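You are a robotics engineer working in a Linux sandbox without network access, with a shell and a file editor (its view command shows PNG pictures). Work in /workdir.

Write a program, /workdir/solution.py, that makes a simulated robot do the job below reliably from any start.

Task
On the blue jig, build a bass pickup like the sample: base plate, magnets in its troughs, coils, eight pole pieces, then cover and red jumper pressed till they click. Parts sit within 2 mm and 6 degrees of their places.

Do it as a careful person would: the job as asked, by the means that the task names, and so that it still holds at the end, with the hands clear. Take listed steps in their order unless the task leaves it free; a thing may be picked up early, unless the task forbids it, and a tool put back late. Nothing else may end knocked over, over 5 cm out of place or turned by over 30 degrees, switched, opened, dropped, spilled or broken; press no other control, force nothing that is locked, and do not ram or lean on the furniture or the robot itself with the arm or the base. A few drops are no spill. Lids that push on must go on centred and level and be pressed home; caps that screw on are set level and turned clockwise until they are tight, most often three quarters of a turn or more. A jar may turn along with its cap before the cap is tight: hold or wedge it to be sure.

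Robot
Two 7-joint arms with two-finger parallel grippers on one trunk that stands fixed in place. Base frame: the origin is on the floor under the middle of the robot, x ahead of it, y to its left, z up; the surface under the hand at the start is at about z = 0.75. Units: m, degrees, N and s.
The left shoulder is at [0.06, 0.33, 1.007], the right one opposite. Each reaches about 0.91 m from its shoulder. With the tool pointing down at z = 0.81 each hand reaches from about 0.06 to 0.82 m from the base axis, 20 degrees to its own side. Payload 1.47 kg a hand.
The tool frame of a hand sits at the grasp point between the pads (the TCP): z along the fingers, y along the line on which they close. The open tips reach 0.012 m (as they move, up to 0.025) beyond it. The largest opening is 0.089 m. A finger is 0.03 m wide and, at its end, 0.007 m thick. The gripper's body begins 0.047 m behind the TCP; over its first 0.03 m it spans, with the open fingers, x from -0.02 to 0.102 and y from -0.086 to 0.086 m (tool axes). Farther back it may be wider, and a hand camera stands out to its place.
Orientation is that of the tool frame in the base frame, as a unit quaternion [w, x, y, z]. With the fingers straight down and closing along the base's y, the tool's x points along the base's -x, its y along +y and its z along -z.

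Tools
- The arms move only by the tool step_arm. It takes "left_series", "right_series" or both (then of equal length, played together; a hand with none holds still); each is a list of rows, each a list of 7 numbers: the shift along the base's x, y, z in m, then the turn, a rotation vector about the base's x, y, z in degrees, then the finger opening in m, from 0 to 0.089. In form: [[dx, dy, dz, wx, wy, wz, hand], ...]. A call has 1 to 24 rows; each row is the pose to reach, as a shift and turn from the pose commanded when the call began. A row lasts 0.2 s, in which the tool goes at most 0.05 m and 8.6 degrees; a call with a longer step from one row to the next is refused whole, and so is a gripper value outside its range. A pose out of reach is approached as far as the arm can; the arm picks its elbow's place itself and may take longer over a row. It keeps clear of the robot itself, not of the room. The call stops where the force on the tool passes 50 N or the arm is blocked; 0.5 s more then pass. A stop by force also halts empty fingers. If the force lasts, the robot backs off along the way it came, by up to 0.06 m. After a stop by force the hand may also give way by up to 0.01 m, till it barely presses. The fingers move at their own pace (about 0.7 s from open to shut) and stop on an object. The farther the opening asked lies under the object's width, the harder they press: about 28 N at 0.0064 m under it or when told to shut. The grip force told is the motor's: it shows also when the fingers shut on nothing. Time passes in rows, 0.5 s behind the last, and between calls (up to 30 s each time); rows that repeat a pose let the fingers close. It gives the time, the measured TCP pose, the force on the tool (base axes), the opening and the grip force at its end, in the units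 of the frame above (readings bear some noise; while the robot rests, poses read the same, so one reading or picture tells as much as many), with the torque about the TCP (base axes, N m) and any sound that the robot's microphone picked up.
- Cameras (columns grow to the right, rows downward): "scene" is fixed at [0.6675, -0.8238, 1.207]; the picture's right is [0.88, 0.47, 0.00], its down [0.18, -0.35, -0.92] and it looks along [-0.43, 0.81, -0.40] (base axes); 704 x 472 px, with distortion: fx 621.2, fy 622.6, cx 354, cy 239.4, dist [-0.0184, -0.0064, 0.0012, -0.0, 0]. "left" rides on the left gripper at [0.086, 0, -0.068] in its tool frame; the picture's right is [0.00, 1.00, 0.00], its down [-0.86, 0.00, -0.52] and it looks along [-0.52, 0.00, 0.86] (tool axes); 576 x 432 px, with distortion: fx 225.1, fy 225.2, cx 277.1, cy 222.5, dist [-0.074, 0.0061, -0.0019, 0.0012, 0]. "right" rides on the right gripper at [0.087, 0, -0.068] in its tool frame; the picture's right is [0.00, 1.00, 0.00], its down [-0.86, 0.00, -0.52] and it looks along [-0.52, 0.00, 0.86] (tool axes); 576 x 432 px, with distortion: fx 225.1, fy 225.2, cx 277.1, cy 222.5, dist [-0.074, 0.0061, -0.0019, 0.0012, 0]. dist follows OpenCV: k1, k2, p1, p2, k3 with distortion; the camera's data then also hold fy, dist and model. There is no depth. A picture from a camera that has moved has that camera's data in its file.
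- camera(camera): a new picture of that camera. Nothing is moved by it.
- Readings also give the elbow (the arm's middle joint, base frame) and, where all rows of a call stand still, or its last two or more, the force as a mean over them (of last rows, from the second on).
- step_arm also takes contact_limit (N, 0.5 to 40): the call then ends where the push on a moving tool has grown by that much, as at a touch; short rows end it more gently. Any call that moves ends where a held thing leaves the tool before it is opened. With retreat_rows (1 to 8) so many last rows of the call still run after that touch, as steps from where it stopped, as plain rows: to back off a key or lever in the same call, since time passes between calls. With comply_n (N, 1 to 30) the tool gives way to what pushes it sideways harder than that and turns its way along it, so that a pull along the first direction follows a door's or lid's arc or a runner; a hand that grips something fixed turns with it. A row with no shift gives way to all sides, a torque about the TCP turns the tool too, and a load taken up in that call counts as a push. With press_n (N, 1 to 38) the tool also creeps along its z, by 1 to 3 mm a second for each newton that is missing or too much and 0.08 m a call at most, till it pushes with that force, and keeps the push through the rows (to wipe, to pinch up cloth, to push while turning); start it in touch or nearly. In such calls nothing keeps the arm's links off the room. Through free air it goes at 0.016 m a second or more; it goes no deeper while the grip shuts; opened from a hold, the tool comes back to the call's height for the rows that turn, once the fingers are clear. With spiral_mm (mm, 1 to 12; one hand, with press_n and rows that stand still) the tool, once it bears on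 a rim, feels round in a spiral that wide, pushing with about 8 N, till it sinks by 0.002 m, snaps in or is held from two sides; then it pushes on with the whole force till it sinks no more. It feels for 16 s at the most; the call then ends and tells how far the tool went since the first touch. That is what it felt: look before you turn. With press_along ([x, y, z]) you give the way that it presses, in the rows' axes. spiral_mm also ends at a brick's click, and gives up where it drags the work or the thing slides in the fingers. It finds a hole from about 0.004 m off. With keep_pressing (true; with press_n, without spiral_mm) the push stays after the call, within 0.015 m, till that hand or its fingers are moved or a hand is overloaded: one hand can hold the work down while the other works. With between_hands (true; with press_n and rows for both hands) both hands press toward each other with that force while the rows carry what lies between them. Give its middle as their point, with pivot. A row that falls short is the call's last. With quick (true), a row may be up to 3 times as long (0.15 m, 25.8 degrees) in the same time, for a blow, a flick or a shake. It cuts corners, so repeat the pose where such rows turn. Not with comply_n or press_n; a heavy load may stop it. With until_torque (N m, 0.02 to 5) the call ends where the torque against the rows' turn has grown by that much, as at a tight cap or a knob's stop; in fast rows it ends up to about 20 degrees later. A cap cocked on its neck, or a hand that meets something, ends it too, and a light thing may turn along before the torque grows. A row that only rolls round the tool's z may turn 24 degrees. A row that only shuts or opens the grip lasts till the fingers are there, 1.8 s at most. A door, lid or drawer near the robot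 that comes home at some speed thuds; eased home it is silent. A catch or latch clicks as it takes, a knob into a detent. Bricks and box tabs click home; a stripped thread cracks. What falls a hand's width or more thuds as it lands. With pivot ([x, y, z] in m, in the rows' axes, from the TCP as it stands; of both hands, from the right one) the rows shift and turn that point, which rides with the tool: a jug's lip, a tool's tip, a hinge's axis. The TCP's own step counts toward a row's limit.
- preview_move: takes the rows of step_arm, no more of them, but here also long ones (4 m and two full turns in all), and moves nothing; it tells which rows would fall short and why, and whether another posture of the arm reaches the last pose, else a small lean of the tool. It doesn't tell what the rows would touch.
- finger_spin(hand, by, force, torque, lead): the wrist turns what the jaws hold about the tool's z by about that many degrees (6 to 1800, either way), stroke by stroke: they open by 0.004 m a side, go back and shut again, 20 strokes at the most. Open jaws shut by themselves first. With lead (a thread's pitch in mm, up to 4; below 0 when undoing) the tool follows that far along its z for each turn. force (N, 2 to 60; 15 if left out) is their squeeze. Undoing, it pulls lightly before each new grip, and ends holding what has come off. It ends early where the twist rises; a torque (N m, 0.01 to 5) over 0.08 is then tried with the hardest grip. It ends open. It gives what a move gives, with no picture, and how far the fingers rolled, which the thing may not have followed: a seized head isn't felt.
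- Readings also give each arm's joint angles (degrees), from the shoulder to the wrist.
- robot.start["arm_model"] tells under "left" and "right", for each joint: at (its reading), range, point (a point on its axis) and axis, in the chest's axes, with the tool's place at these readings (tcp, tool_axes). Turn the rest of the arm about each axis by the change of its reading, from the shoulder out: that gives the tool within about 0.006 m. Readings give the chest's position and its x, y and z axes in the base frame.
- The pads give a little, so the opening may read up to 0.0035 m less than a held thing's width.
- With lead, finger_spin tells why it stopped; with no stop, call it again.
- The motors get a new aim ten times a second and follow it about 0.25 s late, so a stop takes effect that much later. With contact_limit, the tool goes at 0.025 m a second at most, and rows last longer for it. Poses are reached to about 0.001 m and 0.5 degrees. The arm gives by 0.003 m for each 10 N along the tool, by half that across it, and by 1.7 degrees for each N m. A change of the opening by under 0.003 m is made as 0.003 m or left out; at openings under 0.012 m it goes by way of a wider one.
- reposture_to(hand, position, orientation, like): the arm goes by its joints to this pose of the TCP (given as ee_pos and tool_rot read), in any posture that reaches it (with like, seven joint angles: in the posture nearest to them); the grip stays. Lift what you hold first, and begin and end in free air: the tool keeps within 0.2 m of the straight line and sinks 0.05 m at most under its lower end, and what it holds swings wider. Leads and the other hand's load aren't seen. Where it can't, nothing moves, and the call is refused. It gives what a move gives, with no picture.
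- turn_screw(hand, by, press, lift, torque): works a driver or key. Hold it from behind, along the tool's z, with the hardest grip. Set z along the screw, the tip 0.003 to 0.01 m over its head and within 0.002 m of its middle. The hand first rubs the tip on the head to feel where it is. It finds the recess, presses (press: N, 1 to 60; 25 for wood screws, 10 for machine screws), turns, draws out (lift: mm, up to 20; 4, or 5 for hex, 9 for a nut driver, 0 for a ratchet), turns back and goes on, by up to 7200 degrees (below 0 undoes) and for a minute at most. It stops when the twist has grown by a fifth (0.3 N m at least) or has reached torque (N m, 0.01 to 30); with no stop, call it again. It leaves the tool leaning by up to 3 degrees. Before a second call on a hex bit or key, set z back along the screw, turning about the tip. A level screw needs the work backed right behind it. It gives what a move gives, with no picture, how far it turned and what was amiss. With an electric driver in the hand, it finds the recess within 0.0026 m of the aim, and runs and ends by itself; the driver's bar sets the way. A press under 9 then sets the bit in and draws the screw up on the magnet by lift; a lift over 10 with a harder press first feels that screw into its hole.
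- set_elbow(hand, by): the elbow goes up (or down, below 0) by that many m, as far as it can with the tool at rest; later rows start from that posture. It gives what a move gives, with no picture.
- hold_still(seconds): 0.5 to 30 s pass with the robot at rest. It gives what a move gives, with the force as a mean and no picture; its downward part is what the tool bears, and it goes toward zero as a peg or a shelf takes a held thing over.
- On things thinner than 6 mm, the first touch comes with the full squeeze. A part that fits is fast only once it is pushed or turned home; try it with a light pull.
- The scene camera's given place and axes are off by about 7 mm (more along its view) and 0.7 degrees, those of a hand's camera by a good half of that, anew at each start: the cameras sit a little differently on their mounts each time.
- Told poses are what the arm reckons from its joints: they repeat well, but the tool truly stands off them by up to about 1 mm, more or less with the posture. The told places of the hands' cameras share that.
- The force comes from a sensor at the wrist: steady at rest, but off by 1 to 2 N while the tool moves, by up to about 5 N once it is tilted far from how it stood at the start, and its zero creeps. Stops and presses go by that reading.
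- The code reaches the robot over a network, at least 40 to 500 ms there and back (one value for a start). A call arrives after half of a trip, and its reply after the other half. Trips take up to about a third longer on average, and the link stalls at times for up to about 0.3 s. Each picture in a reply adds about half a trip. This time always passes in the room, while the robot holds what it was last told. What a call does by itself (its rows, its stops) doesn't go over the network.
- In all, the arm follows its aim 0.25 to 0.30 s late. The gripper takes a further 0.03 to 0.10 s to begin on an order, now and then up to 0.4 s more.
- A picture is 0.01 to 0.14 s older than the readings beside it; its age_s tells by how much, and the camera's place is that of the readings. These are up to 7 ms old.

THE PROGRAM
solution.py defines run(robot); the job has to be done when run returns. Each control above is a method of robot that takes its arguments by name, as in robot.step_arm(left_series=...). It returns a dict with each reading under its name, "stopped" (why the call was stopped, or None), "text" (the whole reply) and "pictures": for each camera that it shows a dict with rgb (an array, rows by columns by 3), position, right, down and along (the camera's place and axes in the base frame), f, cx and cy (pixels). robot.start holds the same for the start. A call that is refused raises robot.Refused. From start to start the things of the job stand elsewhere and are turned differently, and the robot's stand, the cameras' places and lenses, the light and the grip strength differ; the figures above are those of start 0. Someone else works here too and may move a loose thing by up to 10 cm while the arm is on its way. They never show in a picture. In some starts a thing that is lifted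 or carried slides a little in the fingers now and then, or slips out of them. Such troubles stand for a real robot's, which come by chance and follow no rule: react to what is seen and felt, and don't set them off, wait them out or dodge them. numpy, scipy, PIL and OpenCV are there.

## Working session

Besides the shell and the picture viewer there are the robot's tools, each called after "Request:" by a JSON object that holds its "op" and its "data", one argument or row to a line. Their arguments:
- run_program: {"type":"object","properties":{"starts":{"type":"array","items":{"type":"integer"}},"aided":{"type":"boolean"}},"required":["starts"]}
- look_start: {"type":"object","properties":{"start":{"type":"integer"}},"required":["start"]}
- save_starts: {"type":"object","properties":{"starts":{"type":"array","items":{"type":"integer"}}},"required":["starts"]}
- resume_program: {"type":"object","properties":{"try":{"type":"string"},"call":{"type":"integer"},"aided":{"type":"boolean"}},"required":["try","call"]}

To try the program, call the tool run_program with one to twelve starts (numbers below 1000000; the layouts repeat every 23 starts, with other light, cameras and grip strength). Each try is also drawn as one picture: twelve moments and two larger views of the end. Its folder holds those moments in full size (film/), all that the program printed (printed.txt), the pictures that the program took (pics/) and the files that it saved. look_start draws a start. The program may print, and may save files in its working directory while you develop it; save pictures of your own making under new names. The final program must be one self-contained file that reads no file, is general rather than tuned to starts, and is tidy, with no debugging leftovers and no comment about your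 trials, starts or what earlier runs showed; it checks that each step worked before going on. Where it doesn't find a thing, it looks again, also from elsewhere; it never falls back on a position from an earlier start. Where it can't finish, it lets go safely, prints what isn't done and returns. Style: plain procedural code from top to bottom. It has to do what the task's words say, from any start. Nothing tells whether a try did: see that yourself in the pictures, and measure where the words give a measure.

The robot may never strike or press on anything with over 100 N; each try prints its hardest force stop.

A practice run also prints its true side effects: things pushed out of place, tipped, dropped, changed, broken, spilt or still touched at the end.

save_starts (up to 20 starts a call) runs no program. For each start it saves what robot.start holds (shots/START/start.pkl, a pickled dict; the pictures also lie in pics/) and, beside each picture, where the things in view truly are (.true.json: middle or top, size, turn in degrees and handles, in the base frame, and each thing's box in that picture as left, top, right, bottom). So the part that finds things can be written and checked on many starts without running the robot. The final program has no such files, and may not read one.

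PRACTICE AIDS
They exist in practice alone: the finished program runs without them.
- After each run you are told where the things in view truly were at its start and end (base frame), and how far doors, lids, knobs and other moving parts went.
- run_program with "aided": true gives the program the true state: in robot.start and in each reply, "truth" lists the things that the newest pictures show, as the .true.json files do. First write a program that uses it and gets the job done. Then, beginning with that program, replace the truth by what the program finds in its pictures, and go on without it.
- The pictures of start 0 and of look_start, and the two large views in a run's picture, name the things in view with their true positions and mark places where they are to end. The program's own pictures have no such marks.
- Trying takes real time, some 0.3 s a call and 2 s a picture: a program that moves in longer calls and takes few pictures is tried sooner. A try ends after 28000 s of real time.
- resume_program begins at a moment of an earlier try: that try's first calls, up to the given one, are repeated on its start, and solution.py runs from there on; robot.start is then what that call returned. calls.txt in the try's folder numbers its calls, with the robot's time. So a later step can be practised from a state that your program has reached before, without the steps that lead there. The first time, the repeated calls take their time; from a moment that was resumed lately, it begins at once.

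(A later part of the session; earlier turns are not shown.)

```bash
cd /workdir && cat src/a_base.py src/b_cam.py
```

```text
"""Builds a bass pickup on the blue jig. Lengths are in metres, angles in degrees."""
import math

import cv2
import numpy as np
from scipy.spatial.transform import Rotation

MM = 0.001
UP = np.array([0.0, 0.0, 1.0])
HANDS = ("left", "right")
TABLE = 0.75
OPEN = 0.089
FREE_HEIGHT = TABLE + 0.056
LOAD_HEIGHT = TABLE + 0.045
FULL_STRETCH = 0.644
CAMERA_PLACE = np.array([0.086, 0.0, -0.068])
CAMERA_AXIS = np.array([-0.515, 0.0, 0.857])

state = {}


# ---------------------------------------------------------------- frames

def frame(x=0.0, y=0.0, z=0.0, yaw=0.0, pitch=0.0, roll=0.0):
    (cy, sy), (cp, sp), (cr, sr) = ((math.cos(angle), math.sin(angle)) for angle in map(math.radians, (yaw, pitch, roll)))
    return np.array([[cy * cp, cy * sp * sr - sy * cr, cy * sp * cr + sy * sr, x],
                     [sy * cp, sy * sp * sr + cy * cr, sy * sp * cr - cy * sr, y],
                     [-sp, cp * sr, cp * cr, z], [0, 0, 0, 1]])


def hand_frame(point, yaw, tilt=0.0):
    """Fingers down with the camera toward `yaw`; a positive tilt raises the camera's side."""
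    return frame(*point, yaw=yaw, pitch=-tilt, roll=180.0)


def nudge(step):
    """The small motion of a shift and a rotation vector in radians."""
    pose = np.eye(4)
    pose[:3, :3] = cv2.Rodrigues(np.array(step[3:6], float))[0]
    pose[:3, 3] = step[:3]
    return pose


def shifted(pose, shift):
    pose = pose.copy()
    pose[:3, 3] += shift
    return pose


def apply(pose, points):
    return np.asarray(points) @ pose[:3, :3].T + pose[:3, 3]


def inverse(pose):
    return np.linalg.inv(pose)


def norm(vectors):
    return np.linalg.norm(vectors, axis=-1)


def unit(vectors):
    return vectors / np.maximum(norm(vectors), 1e-9)[..., None]


def wrap(angle):
    return (angle + 180.0) % 360.0 - 180.0


def heading(vector):
    return float(np.degrees(np.arctan2(vector[1], vector[0])))


def turn_between(start, end):
    return Rotation.from_matrix(end[:3, :3] @ start[:3, :3].T).as_rotvec(degrees=True)


def apart(one, other):
    """The distance of two poses over the table."""
    return float(norm(one[:2, 3] - other[:2, 3]))


# ---------------------------------------------------------------- the arms

def tip_length(gap):
    """How far the fingertips stand beyond the TCP; they swing on 55 mm links."""
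    return float(np.sqrt(0.055 ** 2 - (gap / 2 - 0.0089) ** 2)) - 0.0294


def lowest(pose, gap):
    """The height of the fingertips' lowest corner."""
    return float(apply(pose, [[x, y, tip_length(gap)] for x in (-0.015, 0.015) for y in (-gap / 2, gap / 2)])[:, 2].min())


def raised(pose, height=FREE_HEIGHT):
    """The pose, lifted as far as it takes for the fingertips to pass over everything on the bench."""
    return shifted(pose, UP * max(height - lowest(pose, 0.02), 0))


def posture(hand, pose):
    """The distance from shoulder to wrist at a pose, and the degrees of roll that the last joint has left."""
    centre = (pose[:3, 3] - 0.247 * pose[:3, 2] - state["shoulder"][hand]) @ pose[:3, :3]
    span = math.hypot(math.hypot(centre[0], centre[1]) - 0.076, centre[2])
    return span, 162 - abs(math.degrees(math.atan2(centre[1], centre[0]))) - 36 * abs(pose[2, 0])


def reachable(hand, pose, spare=0.0):
    span, roll = posture(hand, pose)
    return 0.19 < span < FULL_STRETCH - spare and roll > 0


def bearing(hand, point):
    return heading(point[:2] - state["shoulder"][hand][:2])


def drawn_in(hand, pose):
    """The pose, moved toward the shoulder as far as the arm's length demands."""
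    for _ in range(3):
        excess = max(posture(hand, pose)[0] - FULL_STRETCH, 0.0)
        pose = shifted(pose, -excess * np.append(unit(pose[:2, 3] - state["shoulder"][hand][:2]), 0))
    return pose


def measured(hand):
    w, x, y, z = state["reading"][hand + "_tool_rot"]
    pose = frame(*state["reading"][hand + "_ee_pos"])
    pose[:3, :3] = Rotation.from_quat([x, y, z, w]).as_matrix()
    return pose


def finger_gap(hand):
    return state["reading"][hand + "_finger_gap"]


def play(hand, poses, **options):
    """Sends one row per pose. Returns why the arm stopped, or None."""
    for first in range(0, len(poses), 24):
        chunk, start = poses[first:first + 24], state["aim"][hand]
        rows = [[*(pose[:3, 3] - start[:3, 3]).tolist(), *turn_between(start, pose).tolist(),
                 float(state["gap"][hand])] for pose in chunk]
        reply = state["reading"] = state["robot"].step_arm(**{hand + "_series": rows}, **options)
        state["heard"] += " " + str(reply.get("heard", ""))
        here = measured(hand)
        shift, turn = norm(here[:3, 3] - chunk[-1][:3, 3]), norm(turn_between(here, chunk[-1]))
        state["aim"][hand] = here if reply["stopped"] or shift > 0.0018 or turn > 1.5 else chunk[-1]
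        if reply["stopped"] or ((shift > 0.008 or turn > 5) and "press_n" not in options):
            return reply["stopped"] or "fell short"
    return None


def rows_between(hand, start, end, step=0.04):
    """Poses on a straight line, turning the way round that the last joint allows."""
    yaws = [heading(pose[:3, 1]) + 90 for pose in (start, end)]
    bearings = [bearing(hand, pose[:3, 3]) for pose in (start, end)]
    spin = wrap(yaws[1] - bearings[1]) - wrap(yaws[0] - bearings[0]) + wrap(bearings[1] - bearings[0])
    leans = [frame(yaw=-yaw) @ pose for yaw, pose in zip(yaws, (start, end))]
    lean, shift = turn_between(*leans), end[:3, 3] - start[:3, 3]
    count = max(1, int(np.ceil(max(norm(shift) / step, np.hypot(spin, norm(lean)) / 7.2))))
    poses = []
    for part in np.arange(1, count + 1) / count:
        pose = frame(yaw=yaws[0] + spin * part) @ nudge([0, 0, 0, *np.radians(lean * part)]) @ leans[0]
        pose[:3, 3] = start[:3, 3] + shift * part
        poses.append(pose)
    return poses


def move(hand, end, step=0.04, rest=1, **options):
    return play(hand, rows_between(hand, state["aim"][hand], end, step) + [end] * rest, **options)


def rise(hand, by):
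    return move(hand, drawn_in(hand, shifted(state["aim"][hand], UP * by)), step=0.01 if by < 0.04 else 0.03)


def set_fingers(hand, gap):
    state["gap"][hand] = gap
    return play(hand, [state["aim"][hand]] * 3)


def cross(hand, end, gap=None, height=FREE_HEIGHT, step=0.036):
    """Up, across and down to a pose."""
    start = state["aim"][hand]
    over_start, over_end = (drawn_in(hand, raised(pose, height)) for pose in (start, end))
    ascent = rows_between(hand, start, over_start, 0.025) if over_start[2, 3] > start[2, 3] + MM else []
    across = [drawn_in(hand, raised(pose, height)) for pose in rows_between(hand, over_start, over_end, step)]
    descent = rows_between(hand, over_end, end, 0.025) if over_end[2, 3] > end[2, 3] + MM else []
    if gap is not None and abs(gap - state["gap"][hand]) > MM:
        if ascent:
            play(hand, ascent)
        ascent, state["gap"][hand] = [], gap
        across += [across[-1]] * max(0, 4 - len(across))
    return play(hand, ascent + across + descent + [(across + descent)[-1]] * 2)


def carry(hand, end, below):
    """Takes a load, which hangs `below` the fingertips, to a pose: slowly and no higher than need be."""
    return cross(hand, drawn_in(hand, end), height=LOAD_HEIGHT + below, step=0.012)


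def twisted(hand):
    """Whether the arm has drifted into a posture that leaves its joints little room."""
    angles = state["reading"][hand + "_joint angles"]
    return max(abs(angles[0] + bearing(hand, measured(hand)[:3, 3])), abs(angles[2])) > 75 or abs(angles[4]) > 95


def unfold(hand, pose):
    """Takes the arm by its joints to a pose, with the elbow up."""
    x, y, z, w = Rotation.from_matrix(pose[:3, :3]).as_quat()
    state["reading"] = state["robot"].reposture_to(
        hand=hand, position=pose[:3, 3].tolist(), orientation=[w, x, y, z], like=[0, -10, 0, 110, 0, 70, 0])
    state["aim"][hand] = measured(hand)


def untwist(hand):
    """Brings an empty hand high up before its shoulder and gives the arm its plain posture there."""
    ready = hand_frame(state["shoulder"][hand] + [0.45, 0, -0.02], 0)
    rise(hand, ready[2, 3] - state["aim"][hand][2, 3])
    cross(hand, ready)
    unfold(hand, ready)


def travel(hand, end, gap):
    """Takes an empty hand to a pose, with the other hand out of the way. Returns why the arm stopped, or None."""
    other = HANDS[hand == "left"]
    if state["busy"] == other:
        park(other)
    state["busy"] = hand
    if twisted(hand):
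        untwist(hand)
    stopped = cross(hand, end, gap)
    if stopped and twisted(hand):
        untwist(hand)
        stopped = cross(hand, end, gap)
    return stopped


def park(hand):
    state["busy"] = hand
    point = state["shoulder"][hand] + [0.27, 0.2 if hand == "left" else -0.2, -0.02]
    travel(hand, hand_frame(point, bearing(hand, point)), None)
    state["busy"] = None


def pointing_at(hand, point, distance, spare=0.01):
    """The most upright pose in reach whose fingers point at a spot from a distance."""
    for tilt in range(0, 56, 5):
        pose = hand_frame(point, bearing(hand, point), tilt) @ frame(z=-distance)
        if reachable(hand, pose, spare):
            return pose
    return drawn_in(hand, hand_frame(point, bearing(hand, point), 45) @ frame(z=-distance))


def nearer_hand(point):
    return min(HANDS, key=lambda hand: norm(point[:2] - state["shoulder"][hand][:2]))


# ---------------------------------------------------------------- pictures

def take_view(hand):
    picture = state["robot"].camera(camera=hand)["pictures"][hand]
    return make_view(hand, picture, measured(hand), finger_gap(hand))


def make_view(hand, picture, tool, gap):
    told = frame(*picture["position"])
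    told[:3, :3] = Rotation.from_matrix(np.array([picture[k] for k in ("right", "down", "along")]).T).as_matrix()
    return {"hand": hand, "rgb": picture["rgb"], "told": told, "tool": tool, "gap": gap,
            "focus": np.array([picture["f"], picture["fy"]]), "centre": np.array([picture["cx"], picture["cy"]]),
            "dist": picture["dist"], "blockers": hand_boxes(tool, gap)}


def camera_pose(view):
    return view["told"] @ state["mount"][view["hand"]]


def colours(view):
    return view["rgb"].astype(np.float32) * state["gain"][view["hand"]]


def share_of(view, *shades):
    """How well each pixel fits a shade: bounds on log red/green, log green/blue and brightness."""
    red, green, blue = cv2.split(cv2.log(colours(view) + 8))
    traits, best = (red - green, green - blue, (red + green + blue) / 3), 0
    for reddish, greenish, bright in shades:
        bounds = (reddish, greenish, np.log(np.add(bright, 8)).tolist())
        margins = [np.minimum(trait - low, high - trait) for trait, (low, high) in zip(traits, bounds)]
        best = np.maximum(best, np.clip(np.minimum.reduce(margins) / 0.08 + 0.5, 0, 1))
    return best


def project(view, points, camera=None):
    local = apply(inverse(camera_pose(view) if camera is None else camera), points)
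    depth = np.maximum(local[..., 2], MM)
    x, y = np.clip(local[..., 0] / depth, -3, 3), np.clip(local[..., 1] / depth, -3, 3)
    k1, k2, p1, p2 = view["dist"][:4]
    square = x * x + y * y
    radial = 1 + square * (k1 + k2 * square)
    bent = np.stack([x * radial + 2 * p1 * x * y + p2 * (square + 2 * x * x),
                     y * radial + 2 * p2 * x * y + p1 * (square + 2 * y * y)], -1)
    return bent * view["focus"] + view["centre"]


def sample(image, pixels):
    pixels = pixels.astype(np.float32)
    return cv2.remap(image, pixels[..., 0], pixels[..., 1], cv2.INTER_LINEAR, borderMode=cv2.BORDER_REPLICATE)


def hand_boxes(tool, gap):
    """Boxes (pose, half sizes) round the fingers and their links."""
    tip, boxes = tip_length(gap), []
    for side in (-1, 1):
        boxes.append((tool @ frame(0, side * (gap / 2 + 0.005), tip - 0.029), np.array([0.017, 0.006, 0.031])))
        boxes.append((tool @ frame(0, side * (gap / 2 + 0.01), tip - 0.046), np.array([0.02, 0.011, 0.026])))
        boxes.append((tool @ frame(0, side * (gap / 4 + 0.043), tip - 0.075), np.array([0.022, 0.043 - gap / 4, 0.027])))
    return boxes


def visible(view, points, blockers=()):
    """Which points lie in the picture with no box between them and the camera."""
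    pixels, eye = project(view, points), camera_pose(view)[:3, 3]
    seen = (pixels.min(-1) > 3) & (pixels[..., 0] < view["rgb"].shape[1] - 4) & (pixels[..., 1] < 395)
    for pose, half in [*view["blockers"], *blockers]:
        origin = apply(inverse(pose), eye)
        way = (points - eye) @ pose[:3, :3] + 1e-12
        one, other = (-half - origin) / way, (half - origin) / way
        enter, leave = np.minimum(one, other).max(-1), np.maximum(one, other).min(-1)
        seen &= ~((enter < leave) & (enter < 1) & (leave > 0))
    return seen


def silhouette(view, pose, half):
    """The mask of the pixels that a box covers."""
    corners = apply(pose, np.reshape(np.meshgrid(*np.outer(half, [-1, 1])), (3, -1)).T)
    mask = np.zeros(view["rgb"].shape[:2], np.uint8)
    return cv2.fillConvexPoly(mask, cv2.convexHull(project(view, corners).round().astype(np.int32)), 1) > 0


def plan_grid(centre, half_length, half_width, cell):
    """Points in the plane of a pose; columns run along its x, rows along its y."""
    x, y = np.meshgrid(*(np.arange(-round(half / cell), round(half / cell) + 1) * cell for half in (half_length, half_width)))
    return apply(centre, np.stack([x, y, 0 * x], -1))


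def from_above(view, image, grid):
    """An image's values on a grid of points, and how sharply the view shows each of them (0 if not at all)."""
    coarse, size = grid[::3, ::3], grid.shape[1::-1]
    rays = camera_pose(view)[:3, 3] - coarse
    sharpness = visible(view, coarse) * rays[..., 2] / norm(rays) ** 3
    sharpness = cv2.resize(cv2.erode(sharpness, np.ones((2, 2))), None, fx=3, fy=3, interpolation=cv2.INTER_NEAREST)
    return sample(image, project(view, grid)), sharpness[:size[1], :size[0]]


def mean_at(views, points, picture):
    """The mean of `picture(view)` at those of the points that the views show."""
    values = np.concatenate([sample(picture(view), project(view, points)[None])[0][visible(view, points)] for view in views])
    return float(values.mean()) if len(values) else 0.0


# ---------------------------------------------------------------- fitting a part's edges to pictures
# An outline has one row per edge point: its place, the edge's direction, the way out of the part, the normals of
# the two faces that meet there, and the mix of red, green, blue and colourfulness that falls on the way out.
# A point counts in a picture where just one of its two faces is turned to the camera.

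def edge(start, end, outward, one, other, mix):
    count = max(1, int(norm(end - start) / 2))
    points = start + (end - start) * ((np.arange(count) + 0.5) / count)[:, None]
    return np.hstack([points * MM, np.tile(np.r_[unit(end - start), outward, one, other, mix], (count, 1))])


def box(half_length, half_width):
    return np.array([[1, -1, 0], [1, 1, 0], [-1, 1, 0], [-1, -1, 0]]) * [half_length, half_width, 0]


def circle(radius, x=0.0, y=0.0):
    angles = np.arange(16) * np.pi / 8
    return np.stack([np.cos(angles), np.sin(angles), 0 * angles], -1) * radius * 1.02 + [x, y, 0]


def sides(corners):
    ends = np.roll(corners, -1, 0)
    normals = unit(np.cross(ends - corners, UP))
    return zip(corners, ends, normals, np.roll(normals, -1, 0))


def rim(corners, top, mix):
    """The edges of a top face; sizes in mm."""
    return np.vstack([edge(start + top * UP, end + top * UP, out, UP, 0 * UP, mix) for start, end, out, _ in sides(corners)])


def prism(corners, top, mix, steepest=0.0):
    """The edges of an upright body that can stand out against its background; sizes in mm.

    A foot edge is left out where its side is seen at a slope of less than `steepest`.
    """
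    rows = []
    for start, end, out, following in sides(corners):
        rows += [edge(start + top * UP, end + top * UP, out + UP, UP, out, mix),
                 edge(start, end, out - UP, -UP, out - steepest * UP, mix),
                 edge(end, end + top * UP, out + following, out, following, mix)]
    return np.vstack(rows)


def carried(pose, outline):
    """An outline as it lies in another frame."""
    directions = (outline[:, 3:15].reshape(-1, 3) @ pose[:3, :3].T).reshape(-1, 12)
    return np.hstack([apply(pose, outline[:, :3]), directions, outline[:, 15:]])


def find_edges(view, image, outline, pose, window, blockers):
    """For each visible outline point, the strongest fall of colour across it within `window` pixels."""
    placed = carried(pose, outline)
    one, other = (np.sum(placed[:, k:k + 3] * (camera_pose(view)[:3, 3] - placed[:, :3]), -1) > 0 for k in (9, 12))
    keep = (one != other) & visible(view, placed[:, :3], blockers)
    if not keep.any():
        return None
    placed = placed[keep]
    pixels = project(view, placed[:, :3])
    along, out = (project(view, placed[:, :3] + 1e-4 * placed[:, k:k + 3]) - pixels for k in (3, 6))
    along = unit(along)
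    across = along[:, ::-1] * [1, -1]
    across *= np.sign(np.sum(across * out, -1) + 1e-12)[:, None]
    offsets = np.arange(-window - 1.5, window + 1.6, 0.5)
    lines = pixels[:, None] + offsets[None, :, None] * across[:, None]
    profile = sum(sample(image, lines + k * along[:, None]) for k in (-1, 0, 1)) / 3
    profile = np.einsum("nkc,nc->nk", profile, placed[:, 15:])
    fall = profile[:, :-4] - profile[:, 4:]
    offsets = offsets[2:-2]
    best = 1 + np.argmax((fall * (1 - 0.4 * (offsets / (window + 0.5)) ** 2))[:, 1:-1], 1)
    before, peak, after = (fall[np.arange(len(best)), best + k] for k in (-1, 0, 1))
    shift = offsets[best] + np.clip(0.25 * (after - before) / np.maximum(2 * peak - before - after, 1e-3), -0.5, 0.5)
    return outline[keep, :3], pixels + shift[:, None] * across, across, np.clip((peak - 5) / 15, 0, 1)


def fit(outline, views, pose, leeway, windows=(6, 3, 2, 2), blockers=(), mount=False):
    """Moves a pose, and with `mount` the camera on its hand too, until the outline lies on the edges.

    `leeway` is the expected error of the six freedoms (mm and degrees, in the part's axes).
    Returns the pose and the share of the visible points that lie on an edge.
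    """
    hand = views[0]["hand"]
    images = [np.dstack([rgb, np.abs(rgb[..., 0] - rgb[..., 2])]) for rgb in map(colours, views)]
    leeway = np.r_[leeway, [4, 4, 4, 0.6, 0.6, 0.6] if mount else []]
    spread = leeway * np.resize(np.repeat([MM, np.pi / 180], 3), len(leeway))
    start, start_mount, step = pose, state["mount"][hand], np.zeros(len(spread))

    def misses(step, edges):
        offset = start_mount @ nudge(step[6:] * spread[6:]) if mount else None
        return np.concatenate([
            np.sum((project(view, apply(start @ nudge(step * spread), points),
                            view["told"] @ offset if mount else None) - found) * across, -1)
            for view, points, found, across, _ in edges])

    for window in windows:
        edges = [(view, *found) for view, image in zip(views, images)
                 if (found := find_edges(view, image, outline, pose, window, blockers))]
        if not edges:
            return start, 0.0
        strength = np.concatenate([found[4] for found in edges])
        miss = misses(step, edges)
        slopes = np.stack([(misses(step + 0.01 * axis, edges) - miss) / 0.01 for axis in np.eye(len(step))], -1)
        change = np.zeros(len(step))
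        for scale in (window, window / 2, window / 4, window / 4):
            weight = strength / (1 + ((miss + slopes @ change) / scale) ** 2) ** 2
            normal = slopes.T * weight @ slopes + np.eye(len(step))
            change = -np.linalg.solve(normal, slopes.T * weight @ miss + step)
        step, miss = step + change, miss + slopes @ change
        pose = start @ nudge(step * spread)
        if mount:
            state["mount"][hand] = start_mount @ nudge(step[6:] * spread[6:])
    return pose, float(np.mean((np.abs(miss) < 1.0) & (strength > 0.4)))
```

```bash
cd /workdir && cat src/c_parts.py src/d_bench.py
```

```text
# ---------------------------------------------------------------- the parts
# A part's frame sits in the middle of its underside, with x along its length. Sizes here are in mm.

ANY = (-9, 9)
WOOD = (0.3, 0.66), (0.06, 0.42), (15, 150)
TAN = (0.1, 0.3), (0.16, 0.45), (70, 220)
BLUE = (-9, -0.12), (-9, -0.15), (25, 250)
BRASS = (-0.1, 0.4), (0.42, 1.2), (45, 400)
COPPER = (0.5, 1.0), (0.55, 1.2), (48, 220)
GLARE = (-0.2, 0.25), (-0.2, 0.8), (235, 900)
STEEL = (-0.1, 0.13), (-0.2, 0.04), (68, 160)
CREAM = (-0.08, 0.17), (-0.05, 0.19), (135, 900)
SILVER = (-0.2, 0.17), (-0.22, 0.11), (118, 900)
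BLACK = (-0.2, 0.17), (-0.25, 0.07), (-4, 125)
RED = (0.7, 9), (-0.3, 0.3), (45, 220)
PINK = (0.52, 9), (-0.15, 0.15), (112, 260)

BLUER = np.array([-0.7, 0.0, 0.7, 0.0])
YELLOWER = np.array([-0.35, 1.0, -0.55, 0.0])
GREYER = np.array([0.0, 0.0, 0.0, -1.0])
BLACKER = np.array([-0.1, -0.1, -0.1, -0.9])
WHITER = np.array([0.0, 0.2, 0.4, 0.0])
REDDER = np.array([0.5, -0.85, 0.0, 0.0])

BORES = [(x, 0) for x in (-28.5, -9.5, 9.5, 28.5)]
POLE_PLACES = [(x, y) for y in (11.5, -11.5) for x, _ in BORES]
COIL_PINS = [(x * MM, y * MM) for x in (-41.5, 41.5) for y in (-11.5, 11.5)]
TERMINAL = np.array([57.0, 13.0, 3.0]) * MM


def define(name, size, shades, outline, **more):
    return {"name": name, "size": np.array(size) * MM, "shades": shades, "outline": outline,
            "holes": [], "round": False, "topples": False, "bases": (0,), "ground": [WOOD, TAN, BLUE, BRASS], **more}


def lying(part, outline, **more):
    """A round part on its side, its top toward +x; `upright` is its standing frame as seen from the lying one."""
    width, _, height = part["size"]
    upright = frame(-height / 2, 0, width / 2, pitch=90)
    return define(part["name"], np.array([height, width, width]) / MM, part["shades"],
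                  carried(upright, part["outline"]) if outline is None else outline, upright=upright, **more)


FLANGE, FRAME = rim(box(65.2, 25.2), 2.6, YELLOWER), rim(box(48.5, 25.2), 4.6, YELLOWER)
JIG = define("jig", (160, 80, 16), [BLUE], carried(frame(z=4 * MM), prism(box(80, 40), 12, BLUER, 0.42)), ground=[WOOD, TAN])
SAMPLE = define("sample", (96, 48, 31), [BLACK], None, holes=POLE_PLACES, ground=[WOOD, TAN, BRASS, CREAM])
STAND = define("sample's stand", (140, 94, 34), [], None)
PLATE = define("base plate", (130, 50, 4.6), [BRASS, GLARE], bases=(4,), ground=[WOOD, TAN, BLUE],
               outline=np.vstack([FLANGE[abs(FLANGE[:, 0]) > 0.051], FRAME[abs(FRAME[:, 1]) > 0.025]]))
MAGNET = define("magnet", (76, 10, 5), [STEEL], prism(box(38, 5), 5, GREYER), bases=(12, 0))
COIL = define("coil", (90, 21, 13), [CREAM], holes=BORES, outline=np.vstack(
    [rim(box(45, 10.5), 13, WHITER), *(rim(circle(5.1, *bore), 13, -WHITER) for bore in BORES)]))
POLE = define("pole piece", (9.5, 9.5, 18), [SILVER], rim(circle(4.3), 17.7, WHITER), round=True)
COVER = define("cover", (96, 48, 18), [BLACK], prism(box(48, 24), 18, BLACKER))
JUMPER = define("red jumper", (12, 12, 15), [RED, PINK], prism(circle(6), 15, REDDER), round=True)
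PIN = define("pin", (6, 6, 12), [], None, round=True)
LYING_POLE = lying(POLE, rim(box(8.5, 3), 8, WHITER), corner=13.5 * MM, lean=-26)
LYING_JUMPER = lying(JUMPER, None, corner=10.5 * MM, lean=-20)
UPTURNED_JUMPER = {**JUMPER, "topples": True}
SIDE_MAGNET = define("magnet", (76, 5, 10), [STEEL], prism(box(38, 2.5), 10, GREYER), bases=(12, 0), topples=True)
WINDING = rim(box(44, 5), 20.5, -WHITER)
SIDE_COIL = define("coil", (90, 13, 21), [COPPER], ground=[WOOD, TAN, BLUE, BRASS, CREAM], topples=True,
                   outline=np.vstack([rim(box(45, 6.5), 21, WHITER), WINDING[abs(WINDING[:, 0]) < 0.043]]))


# ---------------------------------------------------------------- finding parts

def beyond(part, points):
    """How far points, given in a part's frame, lie outside its footprint (below 0 inside)."""
    if part["round"]:
        return norm(points[..., :2]) - part["size"][0] / 2
    return (np.abs(points[..., :2]) - part["size"][:2] / 2).max(-1)


def body(part, pose, margin=0.0):
    """The box (pose, half sizes) that a part fills."""
    return pose @ frame(z=part["size"][2] / 2), part["size"] / 2 + margin


def level(pose, height=TABLE):
    return frame(*pose[:2, 3], height, heading(pose[:3, 0]))


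def slant(pose):
    return float(np.degrees(np.arccos(np.clip(pose[2, 2], -1, 1))))


def stencils(part, yaw, cell):
    """Weights that average over a part's top face, less its holes, and over a band around it."""
    reach = norm(part["size"][:2]) / 2 + 0.007
    points = plan_grid(frame(yaw=-yaw), reach, reach, cell)
    outside = beyond(part, points)
    hole = np.min([norm(points[..., :2] - np.multiply(place, MM)) for place in part["holes"]] + [outside + 1], 0)
    face, band = (outside < -0.0012) & (hole > 0.0062), (outside > 0.001) & (outside < 0.006)
    return ((face / face.sum() - 0.8 * (hole < 0.004) / max((hole < 0.004).sum(), 1)).astype(np.float32),
            (band / band.sum()).astype(np.float32))


def search(part, views, centre, half_length, half_width, bases=None, least=0.4):
    """Places in an area where the views show a part's shade and shape on bare ground, as (score, pose), best first."""
    cell, found = max(0.001, min(0.003, part["size"][0] / 40)), []
    images = [cv2.merge([share_of(view, *part["shades"]), share_of(view, *part["ground"])]) for view in views]
    yaws = [0] if part["round"] else np.arange(0, 180, 6 if part["size"][0] > 0.05 else 15)
    for base in np.multiply(bases or part["bases"], MM):
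        top = TABLE + base + part["size"][2] * (0.75 if "upright" in part else 1)
        grid, total, weight = plan_grid(level(centre, top), half_length, half_width, cell), 0, 1e-9
        for view, image in zip(views, images):
            values, sharpness = from_above(view, image, grid)
            total, weight = total + values * sharpness[..., None] ** 2, weight + sharpness[..., None] ** 2
        shade, ground = cv2.split((total / weight).astype(np.float32))
        clutter = (shade + (1 - ground) * (weight[..., 0] > 1e-6)).astype(np.float32) / 2
        scores = np.array([cv2.filter2D(shade, -1, face, borderType=cv2.BORDER_CONSTANT) - cv2.filter2D(clutter, -1, band)
                           for face, band in (stencils(part, yaw, cell) for yaw in yaws)])
        best = scores.max(0)
        for row, column in np.argwhere((best > least) & (best == cv2.dilate(best, np.ones((7, 7))))):
            yaw = heading(centre[:3, 0]) + yaws[scores[:, row, column].argmax()]
            found.append((float(best[row, column]), frame(*grid[row, column, :2], TABLE + base, yaw)))
    kept = []
    for score, pose in sorted(found, key=lambda entry: -entry[0]):
        if all(beyond(part, apply(inverse(other), pose[:3, 3])) > 0.4 * part["size"][1] for _, other in kept):
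            kept.append((score, pose))
    return kept


# ---------------------------------------------------------------- the jig and the bench around it

JIG_TOP = 16 * MM
WOOD_COLOUR = np.array([130.0, 80.0, 62.0])
BENCH = (0.62, 0.32)
CELL = 0.002
CLUTTER = 0.02


def find_jig():
    """Looks down from high up. The jig's x axis is made to point to the robot's right."""
    for forward, outward in ((0.42, -0.06), (0.62, -0.06), (0.42, 0.2), (0.3, -0.06)):
        found = []
        for hand in HANDS:
            point = state["shoulder"][hand] + [forward, outward if hand == "left" else -outward, 0.04]
            unfold(hand, hand_frame(point, 0, 28))
            view = take_view(hand)
            for score, pose in search(JIG, [view], frame(*camera_pose(view)[:3, 3]), 0.55, 0.55, least=0.3)[:2]:
                pose, share = fit(JIG["outline"], [view], pose, (8, 8, 2, 0.3, 0.3, 5))
                found += [(share * score / norm(pose[:3, 3] - point), pose)] * (share > 0.5)
        if found:
            jig = level(max(found, key=lambda entry: entry[0])[1])
            return jig if jig[1, 0] < 0 else jig @ frame(yaw=180)
    return None


def calibrate(hand, jig):
    """Finds how the camera sits on its hand, from a touch of the jig and views all round it."""
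    top = apply(jig, [0, 0, JIG_TOP])
    over = pointing_at(hand, top, 0.07, spare=0.02)
    views = []
    for roll, along in ((-135, 0), (-45, 0), (-45, 0.06), (45, -0.06), (45, 0), (135, 0)):
        travel(hand, drawn_in(hand, shifted(over @ frame(yaw=roll), jig[:3, 0] * along)), OPEN)
        views.append(take_view(hand))
    around = apply(jig, [[[x, y, 0] for x in np.linspace(-0.16, 0.16, 40)] for y in (-0.09, -0.06, 0.06, 0.09)])
    wood = np.vstack([sample(view["rgb"], project(view, around))[visible(view, around)] for view in views]).astype(float)
    state["gain"][hand] = (WOOD_COLOUR / np.median(wood[wood[:, 0] > 1.25 * wood[:, 1]], 0)).astype(np.float32)
    height = TABLE
    touch = pointing_at(hand, top, 0.02, spare=0.015)
    if reachable(hand, touch):
        drop = touch[2, 3] - lowest(touch, 0.02)
        touch[2, 3] = top[2] + drop
        travel(hand, shifted(touch, UP * 0.006), 0.02)
        if move(hand, shifted(touch, -UP * 0.006), step=0.001, rest=0, contact_limit=3):
            height = measured(hand)[2, 3] - drop - JIG_TOP
    return fit(JIG["outline"], views, level(jig, height), (8, 8, 0.02, 0.01, 0.01, 3), (16, 10, 6, 3, 2, 2), mount=True)


def cells(points):
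    """Rows and columns of points in the map of heights."""
    local = apply(inverse(state["bench"]), points)[..., :2]
    index = np.round((np.clip(local, np.negative(BENCH), BENCH) + BENCH) / CELL).astype(int)
    return index[..., 1], index[..., 0]


def carve(views, centre, half, without=None):
    """Renews the map of heights round a spot: space is empty where a view looks through it at something lower."""
    spot = np.round(apply(inverse(state["bench"]), centre)[:2] / CELL) * CELL
    grid = plan_grid(state["bench"] @ frame(*spot), half, half, CELL)
    ceilings = []
    for view in views:
        ceiling = np.full(view["rgb"].shape[:2], CLUTTER, np.float32)
        for shade, height in ((BLUE, JIG_TOP), (TAN, 0.012), (WOOD, 0.0)):
            ceiling[share_of(view, shade) > 0.3] = height
        if without is not None:
            ceiling[silhouette(view, *without)] = 0.0
        ceilings.append(ceiling)
    heights, known = np.zeros(grid.shape[:2]), np.ones(grid.shape[:2], bool)
    for height in np.arange(0.002, CLUTTER, 0.0025):
        looks = [from_above(view, ceiling, grid + UP * height) for view, ceiling in zip(views, ceilings)]
        heights[np.all([(ceiling > height) | (sharpness == 0) for ceiling, sharpness in looks], 0)] = height + 0.001
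        known &= np.max([sharpness for _, sharpness in looks], 0) > 8
    for _, pole in search(POLE, views, state["bench"] @ frame(*spot), half + 0.01, half + 0.01, least=0.55):
        if without is None or np.any(np.abs(apply(inverse(without[0]), pole[:3, 3]))[:2] > without[1][:2]):
            heights[norm(grid[..., :2] - pole[:2, 3]) < 0.006] = CLUTTER
    state["heights"][cells(grid[known])] = heights[known]


def heights_at(points):
    """How high things stand on the table under some points."""
    heights = state["heights"][cells(points)]
    for part, pose, height in state["fixtures"]:
        heights = np.where(beyond(part, apply(inverse(pose), points)) < 0.002, np.maximum(heights, height), heights)
    return heights


def look_down_at(spots, distance):
    """One view of each spot, by the nearer hand."""
    views = []
    for hand in sorted(HANDS, key=lambda hand: hand != state["busy"]):
        for spot in spots:
            if nearer_hand(spot) == hand:
                travel(hand, pointing_at(hand, spot, distance), OPEN)
                views.append(take_view(hand))
    return views


def survey(wide=False):
    """Looks over the bench, for leads on the parts and for the map of heights."""
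    alongs, acrosses = (np.arange(0.42, -0.6, -0.14), (-0.13, 0.02, 0.17)) if wide else (np.arange(0.35, -0.5, -0.14), (-0.08, 0.1))
    spots = [apply(state["bench"], [along, across, 0]) for k, along in enumerate(alongs) for across in acrosses[::1 - 2 * (k % 2)]]
    state["survey"], state["tried"] = look_down_at(spots, 0.14), []
    map_bench(spots)


def map_bench(spots):
    for spot in spots:
        near = sorted(state["survey"], key=lambda view: norm(camera_pose(view)[:3, 3] - spot))
        carve(near[:5], spot, 0.11)
```

```bash
cd /workdir && cat src/e_locate.py src/f_plan.py
```

```text
# ---------------------------------------------------------------- locating a loose part

def look_at(hand, point):
    """Two close views of a spot, from either side."""
    over = pointing_at(hand, point, 0.085, spare=0.02)
    poses = [drawn_in(hand, raised(over @ frame(y=side))) for side in (-0.04, 0.04)]
    views = []
    for pose in sorted(poses, key=lambda pose: apart(pose, state["aim"][hand])):
        travel(hand, pose, OPEN)
        views.append(take_view(hand))
    return views


def view_from(hand, eye, point):
    """A view of a spot with the camera near `eye`, or None if the arm cannot bring it there."""
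    options = []
    for yaw in bearing(hand, point) + np.arange(-150, 151, 15):
        for tilt in range(-30, 46, 15):
            pose = hand_frame(eye, yaw, tilt) @ frame(*-CAMERA_PLACE)
            pose = drawn_in(hand, raised(pose))
            place = apply(pose, CAMERA_PLACE)
            off_axis = np.degrees(np.arccos(unit(point - place) @ pose[:3, :3] @ CAMERA_AXIS))
            if reachable(hand, pose, -MM) and off_axis < 22 and norm(place - eye) < 0.06:
                options.append((norm(place - eye) * 3000 + off_axis + abs(tilt) + norm(turn_between(state["aim"][hand], pose)) / 4, pose))
    if not options:
        return None
    travel(hand, min(options, key=lambda entry: entry[0])[1], OPEN)
    return take_view(hand)


def refine(part, views, pose):
    """Fits a part found by its shade; one that lies about flat is set level."""
    small = part["size"][0] < 0.05
    starts = [pose @ frame(yaw=yaw) for yaw in (range(0, 180, 30) if part is LYING_JUMPER else [0])]
    leeway = (3, 3, 3, 0.01, 0.01, 0.01 if part["round"] else 12) if small else (3, 3, 4, part["size"][1] * 100, 5, 4)
    pose, share = max((fit(part["outline"], views, start, leeway, (4, 3, 2, 2) if small else (10, 6, 3, 2, 2)) for start in starts),
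                      key=lambda entry: entry[1])
    if np.abs(pose[2, :2]) @ part["size"][:2] / 2 < 0.0025:
        base = min((TABLE, TABLE + 0.009, TABLE + 0.012, TABLE + JIG_TOP), key=lambda z: abs(z - pose[2, 3]))
        base = base if abs(base - pose[2, 3]) < 0.0025 else pose[2, 3]
        pose, share = fit(part["outline"], views, level(pose, base), (1, 1, 0.6, 0.01, 0.01, leeway[5] / 3), (2, 2))
    return pose, share


def terminal_first(views, pose):
    """Turns the plate's frame so that the grey washer of the terminal lies where the drawing has it."""
    washer = TERMINAL + circle(3.6) * MM
    turns = [pose, pose @ frame(yaw=180)]
    greyness = [min([mean_at([view], apply(turn, washer), lambda view: share_of(view, SILVER)) for view in views
                     if visible(view, apply(turn, washer)).mean() > 0.7] or [0.2]) for turn in turns]
    return turns[int(np.argmax(greyness))]


def hollowness(view, end):
    """How dark the middle of an end of the jumper is against its rim: near 1 at the closed end."""
    hole, wall = (mean_at([view], apply(end, circle(radius) * MM), lambda view: colours(view)[..., 0]) for radius in (0.8, 4.2))
    return hole / max(wall, 1)


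def closed_end_first(hand, pose):
    """Looks into the lying jumper's ends and turns its frame so that the open one is toward -x; None if it cannot tell."""
    turns, hollows = [pose, pose @ frame(yaw=180)], [None, None]
    for k in np.argsort([apart(turn @ frame(-0.1), state["aim"][hand]) for turn in turns]):
        view = view_from(hand, apply(turns[k], [-0.11, 0, 0.135]), apply(pose, [0, 0, 0.006]))
        if view is not None:
            seen, _ = fit(LYING_JUMPER["outline"], [view], turns[k], (2, 2, 0.3, 0.01, 0.01, 4), (4, 3, 2))
            hollows[k] = hollowness(view, seen @ LYING_JUMPER["upright"])
            if hollows[k] < 0.6:
                break
    return None if hollows == [None, None] else turns[int(np.argmin([0.8 if value is None else value for value in hollows]))]


def loose(part, pose):
    """Whether a sighting is none of the things that stay where they are, nor one that the hand has missed time and again."""
    for fixture, place, _ in state["fixtures"]:
        inside = beyond(fixture, apply(inverse(place), pose[:3, 3])) < 0
        if fixture["name"] == part["name"]:
            if inside and (part["size"][0] < 0.05 or abs(pose[:3, 0] @ place[:3, 0]) > 0.99):
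                return False
        elif inside and (fixture is STAND or (fixture is PIN and part["size"][0] < 0.05)):
            return False
    return sum(apart(pose, other) < 0.008 for other in state["missed"]) < 3


def spills_over(part, views, pose):
    """How much of the band round a part has its shade too, as it would on a larger thing of that colour."""
    bands = [silhouette(view, *body(part, pose, 0.005)) & ~silhouette(view, *body(part, pose, 0.0015)) for view in views]
    return max(share_of(view, *part["shades"])[band].sum() / max(band.sum(), 1) for view, band in zip(views, bands))


def leads(kinds, views, centre, half_length, half_width, bases=None):
    """Loose parts of some kinds that the views may show, as (score, part, pose)."""
    found = [(score, part, pose) for part in kinds for score, pose in search(part, views, centre, half_length, half_width, bases)]
    return sorted([entry for entry in found if loose(*entry[1:])], key=lambda entry: -entry[0])


def credible(part, views, pose, score, share):
    """Whether a fit, with its scores for shade and for edges, is a loose part."""
    if not loose(part, pose) or (RED in part["shades"] and spills_over(part, views, pose) > 0.08):
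        return False
    return score > 0.7 if part is LYING_POLE else share > 0.42 and score + share > 1.12


def inspect(kinds, point):
    """Looks closely at a spot. Returns the kind and pose of the part that lies there, or None."""
    hand = nearer_hand(point)
    views = look_at(hand, point)
    state["tried"].append(point)
    reach = 0.05 + kinds[0]["size"][0]
    bases = (0, 6, 12, 17, 22, 28, 36) if beyond(JIG, apply(inverse(state["bench"]), point)) < 0.05 else (0, 6, 12)
    found = leads(kinds, views, frame(*point), reach, reach, bases)
    fitted = [(score, part, *refine(part, views, pose)) for score, part, pose in found[:4] if score > 0.5]
    fitted = [(score + (0.7 if part is LYING_POLE else share) - 6 * norm(pose[:2, 3] - point[:2]), part, pose)
              for score, part, pose, share in fitted if credible(part, views, pose, score, share)]
    if not fitted:
        carve(views, point, 0.1)
        return None
    _, part, pose = max(fitted, key=lambda entry: entry[0])
    state["tried"].append(pose[:3, 3])
    carve(views, pose[:3, 3], 0.1, without=body(part, pose @ frame(z=0.002 * (part is PLATE)), 0.002))
    if part is PLATE:
        pose = terminal_first(views, pose)
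    if part is JUMPER and max(hollowness(view, pose @ frame(z=part["size"][2])) for view in views) < 0.7:
        part = UPTURNED_JUMPER
    if part is LYING_JUMPER:
        pose = closed_end_first(hand, pose)
    return None if pose is None else (part, pose)


def untried(found):
    return [pose[:3, 3] for _, _, pose in found if all(norm(pose[:2, 3] - point[:2]) > 0.012 for point in state["tried"])]


def locate(kinds, hint=None):
    """Finds a loose part: where it was last seen, then round about, then by new looks over the whole bench."""
    for surveys in range(3):
        if surveys:
            survey(wide=surveys > 1)
        found = leads(kinds, state["survey"], state["bench"], *((0.58, 0.27) if surveys else (0.49, 0.205)))
        points = [hint] * (hint is not None and not surveys) + untried([entry for entry in found if entry[0] > 0.66 - 0.1 * surveys])[:3]
        for point in points:
            result = inspect(kinds, point)
            if result is None and not surveys:
                spots = [point + [x, y, 0] for x, y in ((-0.05, -0.07), (0.06, -0.07), (0.06, 0.07), (-0.05, 0.07))]
                around = untried(leads(kinds, look_down_at(spots, 0.14), frame(*point), 0.2, 0.2))
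                result = inspect(kinds, around[0]) if around else None
            if result is not None:
                return result
    return None


# ---------------------------------------------------------------- choosing grips
# A plan holds a hand, the tool's pose on the part at the pick (`take`) and once the fingers have shut (`grip`),
# the fingers' opening, and the tool's pose for setting the part down (`put`), or None if it goes on the jig.
# A plan with a `push` moves the shut fingers by that much from `take`.

RAISING_TILT = 55


def grip_on(part, yaw, tilt, floor, offset=0.0, inset=None):
    """The tool in a part's frame, with the pads `offset` toward the camera and their lowest corner `floor` above its underside."""
    depth, slope = part["size"][2] - floor, np.tan(np.radians(max(abs(tilt), 1)))
    if inset is None:
        inset = min(depth * (1 / slope - slope) / 3, 0.015)
    side = 1 if tilt >= 0 else -1
    corner = apply(frame(yaw=yaw), [offset - side * inset, 0, floor])
    return hand_frame(corner, yaw, tilt) @ frame(side * 0.015, 0, -tip_length(part["size"][int(yaw % 180 == 0)] - 0.002))


def clash(tool, width, gap, ground=TABLE):
    """How many points of the hand would be inside things that stand higher than the ground under the part."""
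    across = np.arange(width / 2 + 0.002, gap / 2 + 0.0105, 0.002)
    fingers = np.meshgrid(np.linspace(-0.017, 0.017, 10), np.r_[across, -across],
                          tip_length(width) - np.array([0, 0.005, 0.01, 0.016, 0.024, 0.034]))
    housing = [[x, y, z] for x, z in ((0.101, -0.068), (-0.022, -0.047), (-0.061, -0.1), (-0.13, -0.21))
               for y in np.linspace(-0.05, 0.05, 11)]
    points = apply(tool, np.vstack([np.reshape(fingers, (3, -1)).T, housing]))
    heights = heights_at(points)
    return float(np.sum((heights > ground - TABLE + 0.004) & (heights + MM > points[:, 2] - TABLE)))


def hindrance(plan, pose):
    """The cost of what stands in the way of a pick, and of its having failed before."""
    tool = pose @ plan["take"]
    failed = sum(hand == plan["hand"] and apart(tool, other) < 0.012 and norm(turn_between(tool, other)) < 10
                 for hand, other in state["failed"])
    return clash(tool, plan["width"], plan["gap"], pose[2, 3]) * (1 + len(state["failed"])) + 25 * failed


def opening_for(width, skew=0.0):
    skew = np.radians(abs(skew))
    return min((width + 0.03 * np.sin(skew)) / np.cos(skew) + 0.009 + 0.01 * skew, OPEN)


def awkwardness(hand, tool):
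    """A small cost for poses near the limits of the arm, or None beyond them."""
    span, roll = posture(hand, tool)
    if not (0.2 < span < FULL_STRETCH - 0.003 and roll > 4):
        return None
    return max(span - 0.625, 0) * 400 + max(40 - roll, 0) / 5


def spins(part):
    """The turns that leave a part the same."""
    return range(0, 360, 15) if part["round"] else (0,) if part is PLATE or part is LYING_JUMPER else (0, 180)


def final_grips(job):
    """The grips with which a hand can bring a part to its place, as (cost, hand, grip)."""
    part, grips = job["part"], []
    for hand in HANDS:
        for yaw in (0, 180):
            for tilt in (0, 8, -8, 12, -12, 17, -17):
                grip = grip_on(part, yaw, tilt, job["floor"], -job["offset"] if yaw else job["offset"])
                cost = awkwardness(hand, state["jig"][hand] @ job["place"] @ grip)
                if cost is not None:
                    grips.append((cost + abs(tilt) ** 1.5, hand, grip))
    least = min([cost for cost, _, _ in grips], default=0)
    return [(cost - least, hand, grip) for cost, hand, grip in grips if cost < least + 25]


def crowding(pose, halves):
    """How many points of an area round a pose are taken up by things that stand higher than it."""
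    return int(np.sum(heights_at(plan_grid(pose, *halves, 0.004)) > pose[2, 3] - TABLE + 0.004))


def pushes(part, pose, way, height, distance, climb=0.0):
    """Pushes of a part toward `way` in its frame, with the fingertips at a height on it; as (cost, plan), cheapest first."""
    base, plans = level(pose, pose[2, 3]) @ frame(yaw=way), []
    back = part["size"][:2] @ np.abs(frame(yaw=way * (not part["round"]))[:2, 0]) / 2
    tips = np.reshape(np.meshgrid([-0.015, 0.015], [-0.008, 0.008], tip_length(0) - np.arange(0, 0.02, MM)), (3, -1)).T
    for yaw in range(0, 360, 30):
        for tilt in (0, 20, 34, 48):
            tool = hand_frame([0, 0, 0], yaw, tilt)
            tool = shifted(tool, UP * (height - lowest(tool, 0.0)))
            points = apply(tool, tips)
            points = points[points[:, 2] < part["size"][2]]
            front = points[points[:, 0] > points[:, 0].max() - MM].mean(0)
            start = base @ shifted(tool, [-back - front[0] - 0.004, -front[1], -0.004 * climb])
            shift = (base[:3, 0] + UP * climb) * (distance + 0.004)
            for hand in HANDS:
                strains = [awkwardness(hand, shifted(start, shift * share)) for share in (0, 1)]
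                if None not in strains:
                    plan = {"hand": hand, "take": inverse(pose) @ start, "push": shift, "width": 0.0, "gap": 0.0}
                    blocked = hindrance(plan, pose) + clash(shifted(start, shift), 0.0, 0.0, pose[2, 3])
                    plans.append((sum(strains) + blocked + tilt / 3 + 8 * (yaw % 90 > 0), plan))
    return sorted(plans, key=lambda entry: entry[0])


def topplings(part, pose):
    """Pushes that tip over a part standing on a wrong side."""
    (length, width, height), plans = part["size"], []
    for way in range(0, 360, 45) if part["round"] else (90, 270):
        fallen = level(pose, pose[2, 3]) @ frame(yaw=way) @ frame((width + height) / 2)
        crowd = crowding(fallen, (height / 2, length / 2))
        plans += [(cost + 2 * crowd, plan) for cost, plan in pushes(part, pose, way, 0.58 * height, 1.2 * width + 0.002, 0.45)[:1]]
    return sorted(plans, key=lambda entry: entry[0])


def shoves(part, pose):
    """Pushes that bring a part out of a tight place."""
    halves, plans = part["size"][:2] / 2, []
    for way in range(0, 360, 30 if part["size"][0] < 0.05 else 90):
        blocked = 0
        for distance in np.arange(0.01, 0.075, 0.01):
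            moved = level(pose, pose[2, 3]) @ frame(yaw=way) @ frame(distance) @ frame(yaw=-way)
            blocked = max(blocked, crowding(moved, halves - 0.002))
            if distance > 0.015:
                crowd = 4 * blocked + crowding(moved, (0.018, halves[1] + 0.016))
                plans.append((crowd + 250 * distance, way, distance))
    plans = [(crowd + cost, plan) for crowd, way, distance in sorted(plans)[:12]
             for cost, plan in pushes(part, pose, way, 0.002, distance)[:1]]
    return sorted(plans, key=lambda entry: entry[0])


def next_steps(job, part, pose):
    """Moves that lead straight on: to the jig, or to the part's right side; as (cost, plan), cheapest first."""
    width, plans = part["size"][1], []
    if part["topples"]:
        return topplings(part, pose)
    if "upright" in part:
        grip = grip_on(part, 180, RAISING_TILT, 0.001, inset=part["corner"] - part["size"][0] / 2)
        grips = [(0, hand, grip) for hand in HANDS]
    else:
        grips = job["grips"]
    for cost, hand, grip in grips:
        for spin in spins(part):
            take = frame(yaw=spin) @ grip
            strain = awkwardness(hand, pose @ take)
            if strain is not None:
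                plan = {"hand": hand, "take": take, "grip": grip, "width": width, "gap": opening_for(width), "put": None}
                plans.append((cost + strain + hindrance(plan, pose) + 3 * (hand != state["busy"]), plan))
    return sorted(plans, key=lambda entry: entry[0])


def fetching_grips(part):
    """Grips that merely move a part, as (cost, take, grip, width, opening).

    The hand leans for reach, comes askew so that the part turns as the fingers shut, holds it by a mere end,
    or takes the plate by a pin.
    """
    long = part["size"][0] > 0.05
    floor = 0.004 if part["round"] else 0.0 if part is PLATE else 0.001
    skews = range(0, 180, 15) if part["round"] else range(-48, 49, 12) if long and part["size"][1] < 0.03 else (-12, 0, 12)
    for tilt in (0, 10, 20, 27, 34, 41, 48, 54, -10, -20, -30):
        for yaw in (0, 180) if part["round"] or part["size"][0] > 0.08 else (0, 90, 180, 270):
            width, span = part["size"][[1, 0] if yaw % 180 == 0 else [0, 1]]
            offsets = [0.0] + [0.015, 0.03] * int(span > 0.05) + [span / 2 + 0.006] * (tilt == 0 and span < 0.095)
            for offset in {sign * offset for offset in offsets for sign in (-1, 1)}:
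                grip = grip_on(part, yaw, tilt, floor, offset)
                pivot = frame(yaw=yaw) @ frame(offset * (span > 0.05))
                for skew in skews if width < 0.06 else (0,):
                    askew = 0 if part["round"] else abs(skew)
                    cost = abs(tilt) / 2 + (askew + abs(offset) / MM / 2) * (3 if part is PLATE else 1) + 10 * (width > 0.06)
                    take = pivot @ frame(yaw=skew) @ inverse(pivot) @ grip
                    yield cost, take, grip, width, opening_for(width, askew)
                    if askew == 0:
                        yield cost + 10, take, grip, width, max(width + 0.004, 0.0125)
        for x, y in COIL_PINS if part is PLATE and tilt >= 0 else ():
            for yaw in (50, 70, 90, 110, 130, 230, 250, 270, 290, 310):
                grip = frame(x - np.sign(x) * MM, y) @ grip_on(PIN, yaw, tilt, 0.0052)
                yield 50 + tilt / 2 + abs(yaw % 180 - 90) / 2, grip, grip, 0.0024, 0.0125


def fetches(part, pose):
    """The picks in reach that merely move a part, as (cost, plan), cheapest first."""
    plans = [(cost + strain, {"hand": hand, "take": take, "grip": grip, "width": width, "gap": gap})
             for cost, take, grip, width, gap in fetching_grips(part) for hand in HANDS
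             if (strain := awkwardness(hand, pose @ take)) is not None]
    plans = sorted(plans, key=lambda entry: entry[0])[:600]
    return sorted([(cost + hindrance(plan, pose), plan) for cost, plan in plans], key=lambda entry: entry[0])


def free_spots(part, near):
    """Level poses where a part has bare table around it, the handiest first. The plate may also lie across the jig."""
    half = part["size"][:2] / 2 + (0.009 if part["size"][0] > 0.05 else 0.02)
    room = np.vstack([plan_grid(frame(), *halves, 0.006).reshape(-1, 3) for halves in (half, (0.02, part["size"][1] / 2 + 0.016))])
    table = plan_grid(state["bench"], 0.48, 0.16, 0.016).reshape(-1, 3)
    areas = [(table[heights_at(table) == 0], range(0, 180, 15), 0.004)]
    if part is PLATE:
        areas.append((plan_grid(state["bench"] @ frame(z=JIG_TOP), 0.008, 0.016, 0.008).reshape(-1, 3), (75, 90, 105), 0.016))
    spots = []
    for places, yaws, ground in areas:
        for yaw in np.add(yaws, heading(state["bench"][:3, 0])):
            blocked = np.sum(heights_at(places[:, None] + apply(frame(yaw=yaw), room)) > ground, 1)
            costs = norm(places - near) * 50 + norm(places - state["bench"][:3, 3]) * 50 + blocked * 20
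            spots += [(cost, place, yaw + turn) for cost, place in zip(costs[blocked < 2], places[blocked < 2]) for turn in (0, 180)]
    return [frame(*place, yaw=yaw) for _, place, yaw in sorted(spots, key=lambda entry: entry[0])[:4000]]


def best_put(job, part, plan, start, spots):
    """The cheapest way to set down what a plan holds so that the work can go on, as (cost, tool pose)."""
    hand, options = plan["hand"], []
    for rank, spot in enumerate(spots):
        put = spot @ plan["grip"]
        if plan.get("raises"):
            put = hand_frame(spot[:3, 3], heading(spot[:3, 0]), part["lean"])
            put = shifted(put, spot[:3, 3] - apply(put @ inverse(plan["grip"]), [0, 0, 0]))
            put = shifted(put, UP * (spot[2, 3] - lowest(put, plan["width"])))
        strain = awkwardness(hand, put)
        if strain is None or clash(put, plan["width"], plan["gap"], spot[2, 3]) > 2:
            continue
        following = next_steps(job, job["part"] if plan.get("raises") else part, spot)
        if following:
            options.append((strain + following[0][0] + rank / 40 + norm(turn_between(start, put)) / 20, put))
        if len(options) > (6 if part["round"] or part["topples"] or plan.get("raises") else 40):
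            break
    return min(options, key=lambda entry: entry[0]) if options else None


def choose(job, part, pose):
    """The best plan for a loose part, or None."""
    onward = next_steps(job, part, pose)
    if onward and onward[0][0] < 35 and "upright" not in part:
        return onward[0][1]
    if "upright" in part:
        choices, picks = [], [(cost, {**plan, "raises": True}) for cost, plan in onward[:2]]
    else:
        choices, picks = onward[:1], []
    spots, tried = free_spots(part, pose[:3, 3]), []
    for cost, plan in sorted(picks + [(cost + 30, plan) for cost, plan in fetches(part, pose)], key=lambda entry: entry[0]):
        if len(tried) > 8 or any(total < cost for total, _ in choices):
            break
        if not any(hand == plan["hand"] and np.allclose(grip[:3, :3], plan["grip"][:3, :3]) for hand, grip in tried):
            tried.append((plan["hand"], plan["grip"]))
            found = best_put(job, part, plan, pose @ plan["take"], spots)
            if found is not None:
                choices.append((cost + found[0] / 2, {**plan, "put": found[1]}))
    if all(cost > 80 for cost, _ in choices):
        choices += [(cost + 70, plan) for cost, plan in shoves(part, pose)[:1]]
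    return min(choices, key=lambda entry: entry[0])[1] if choices else None
```

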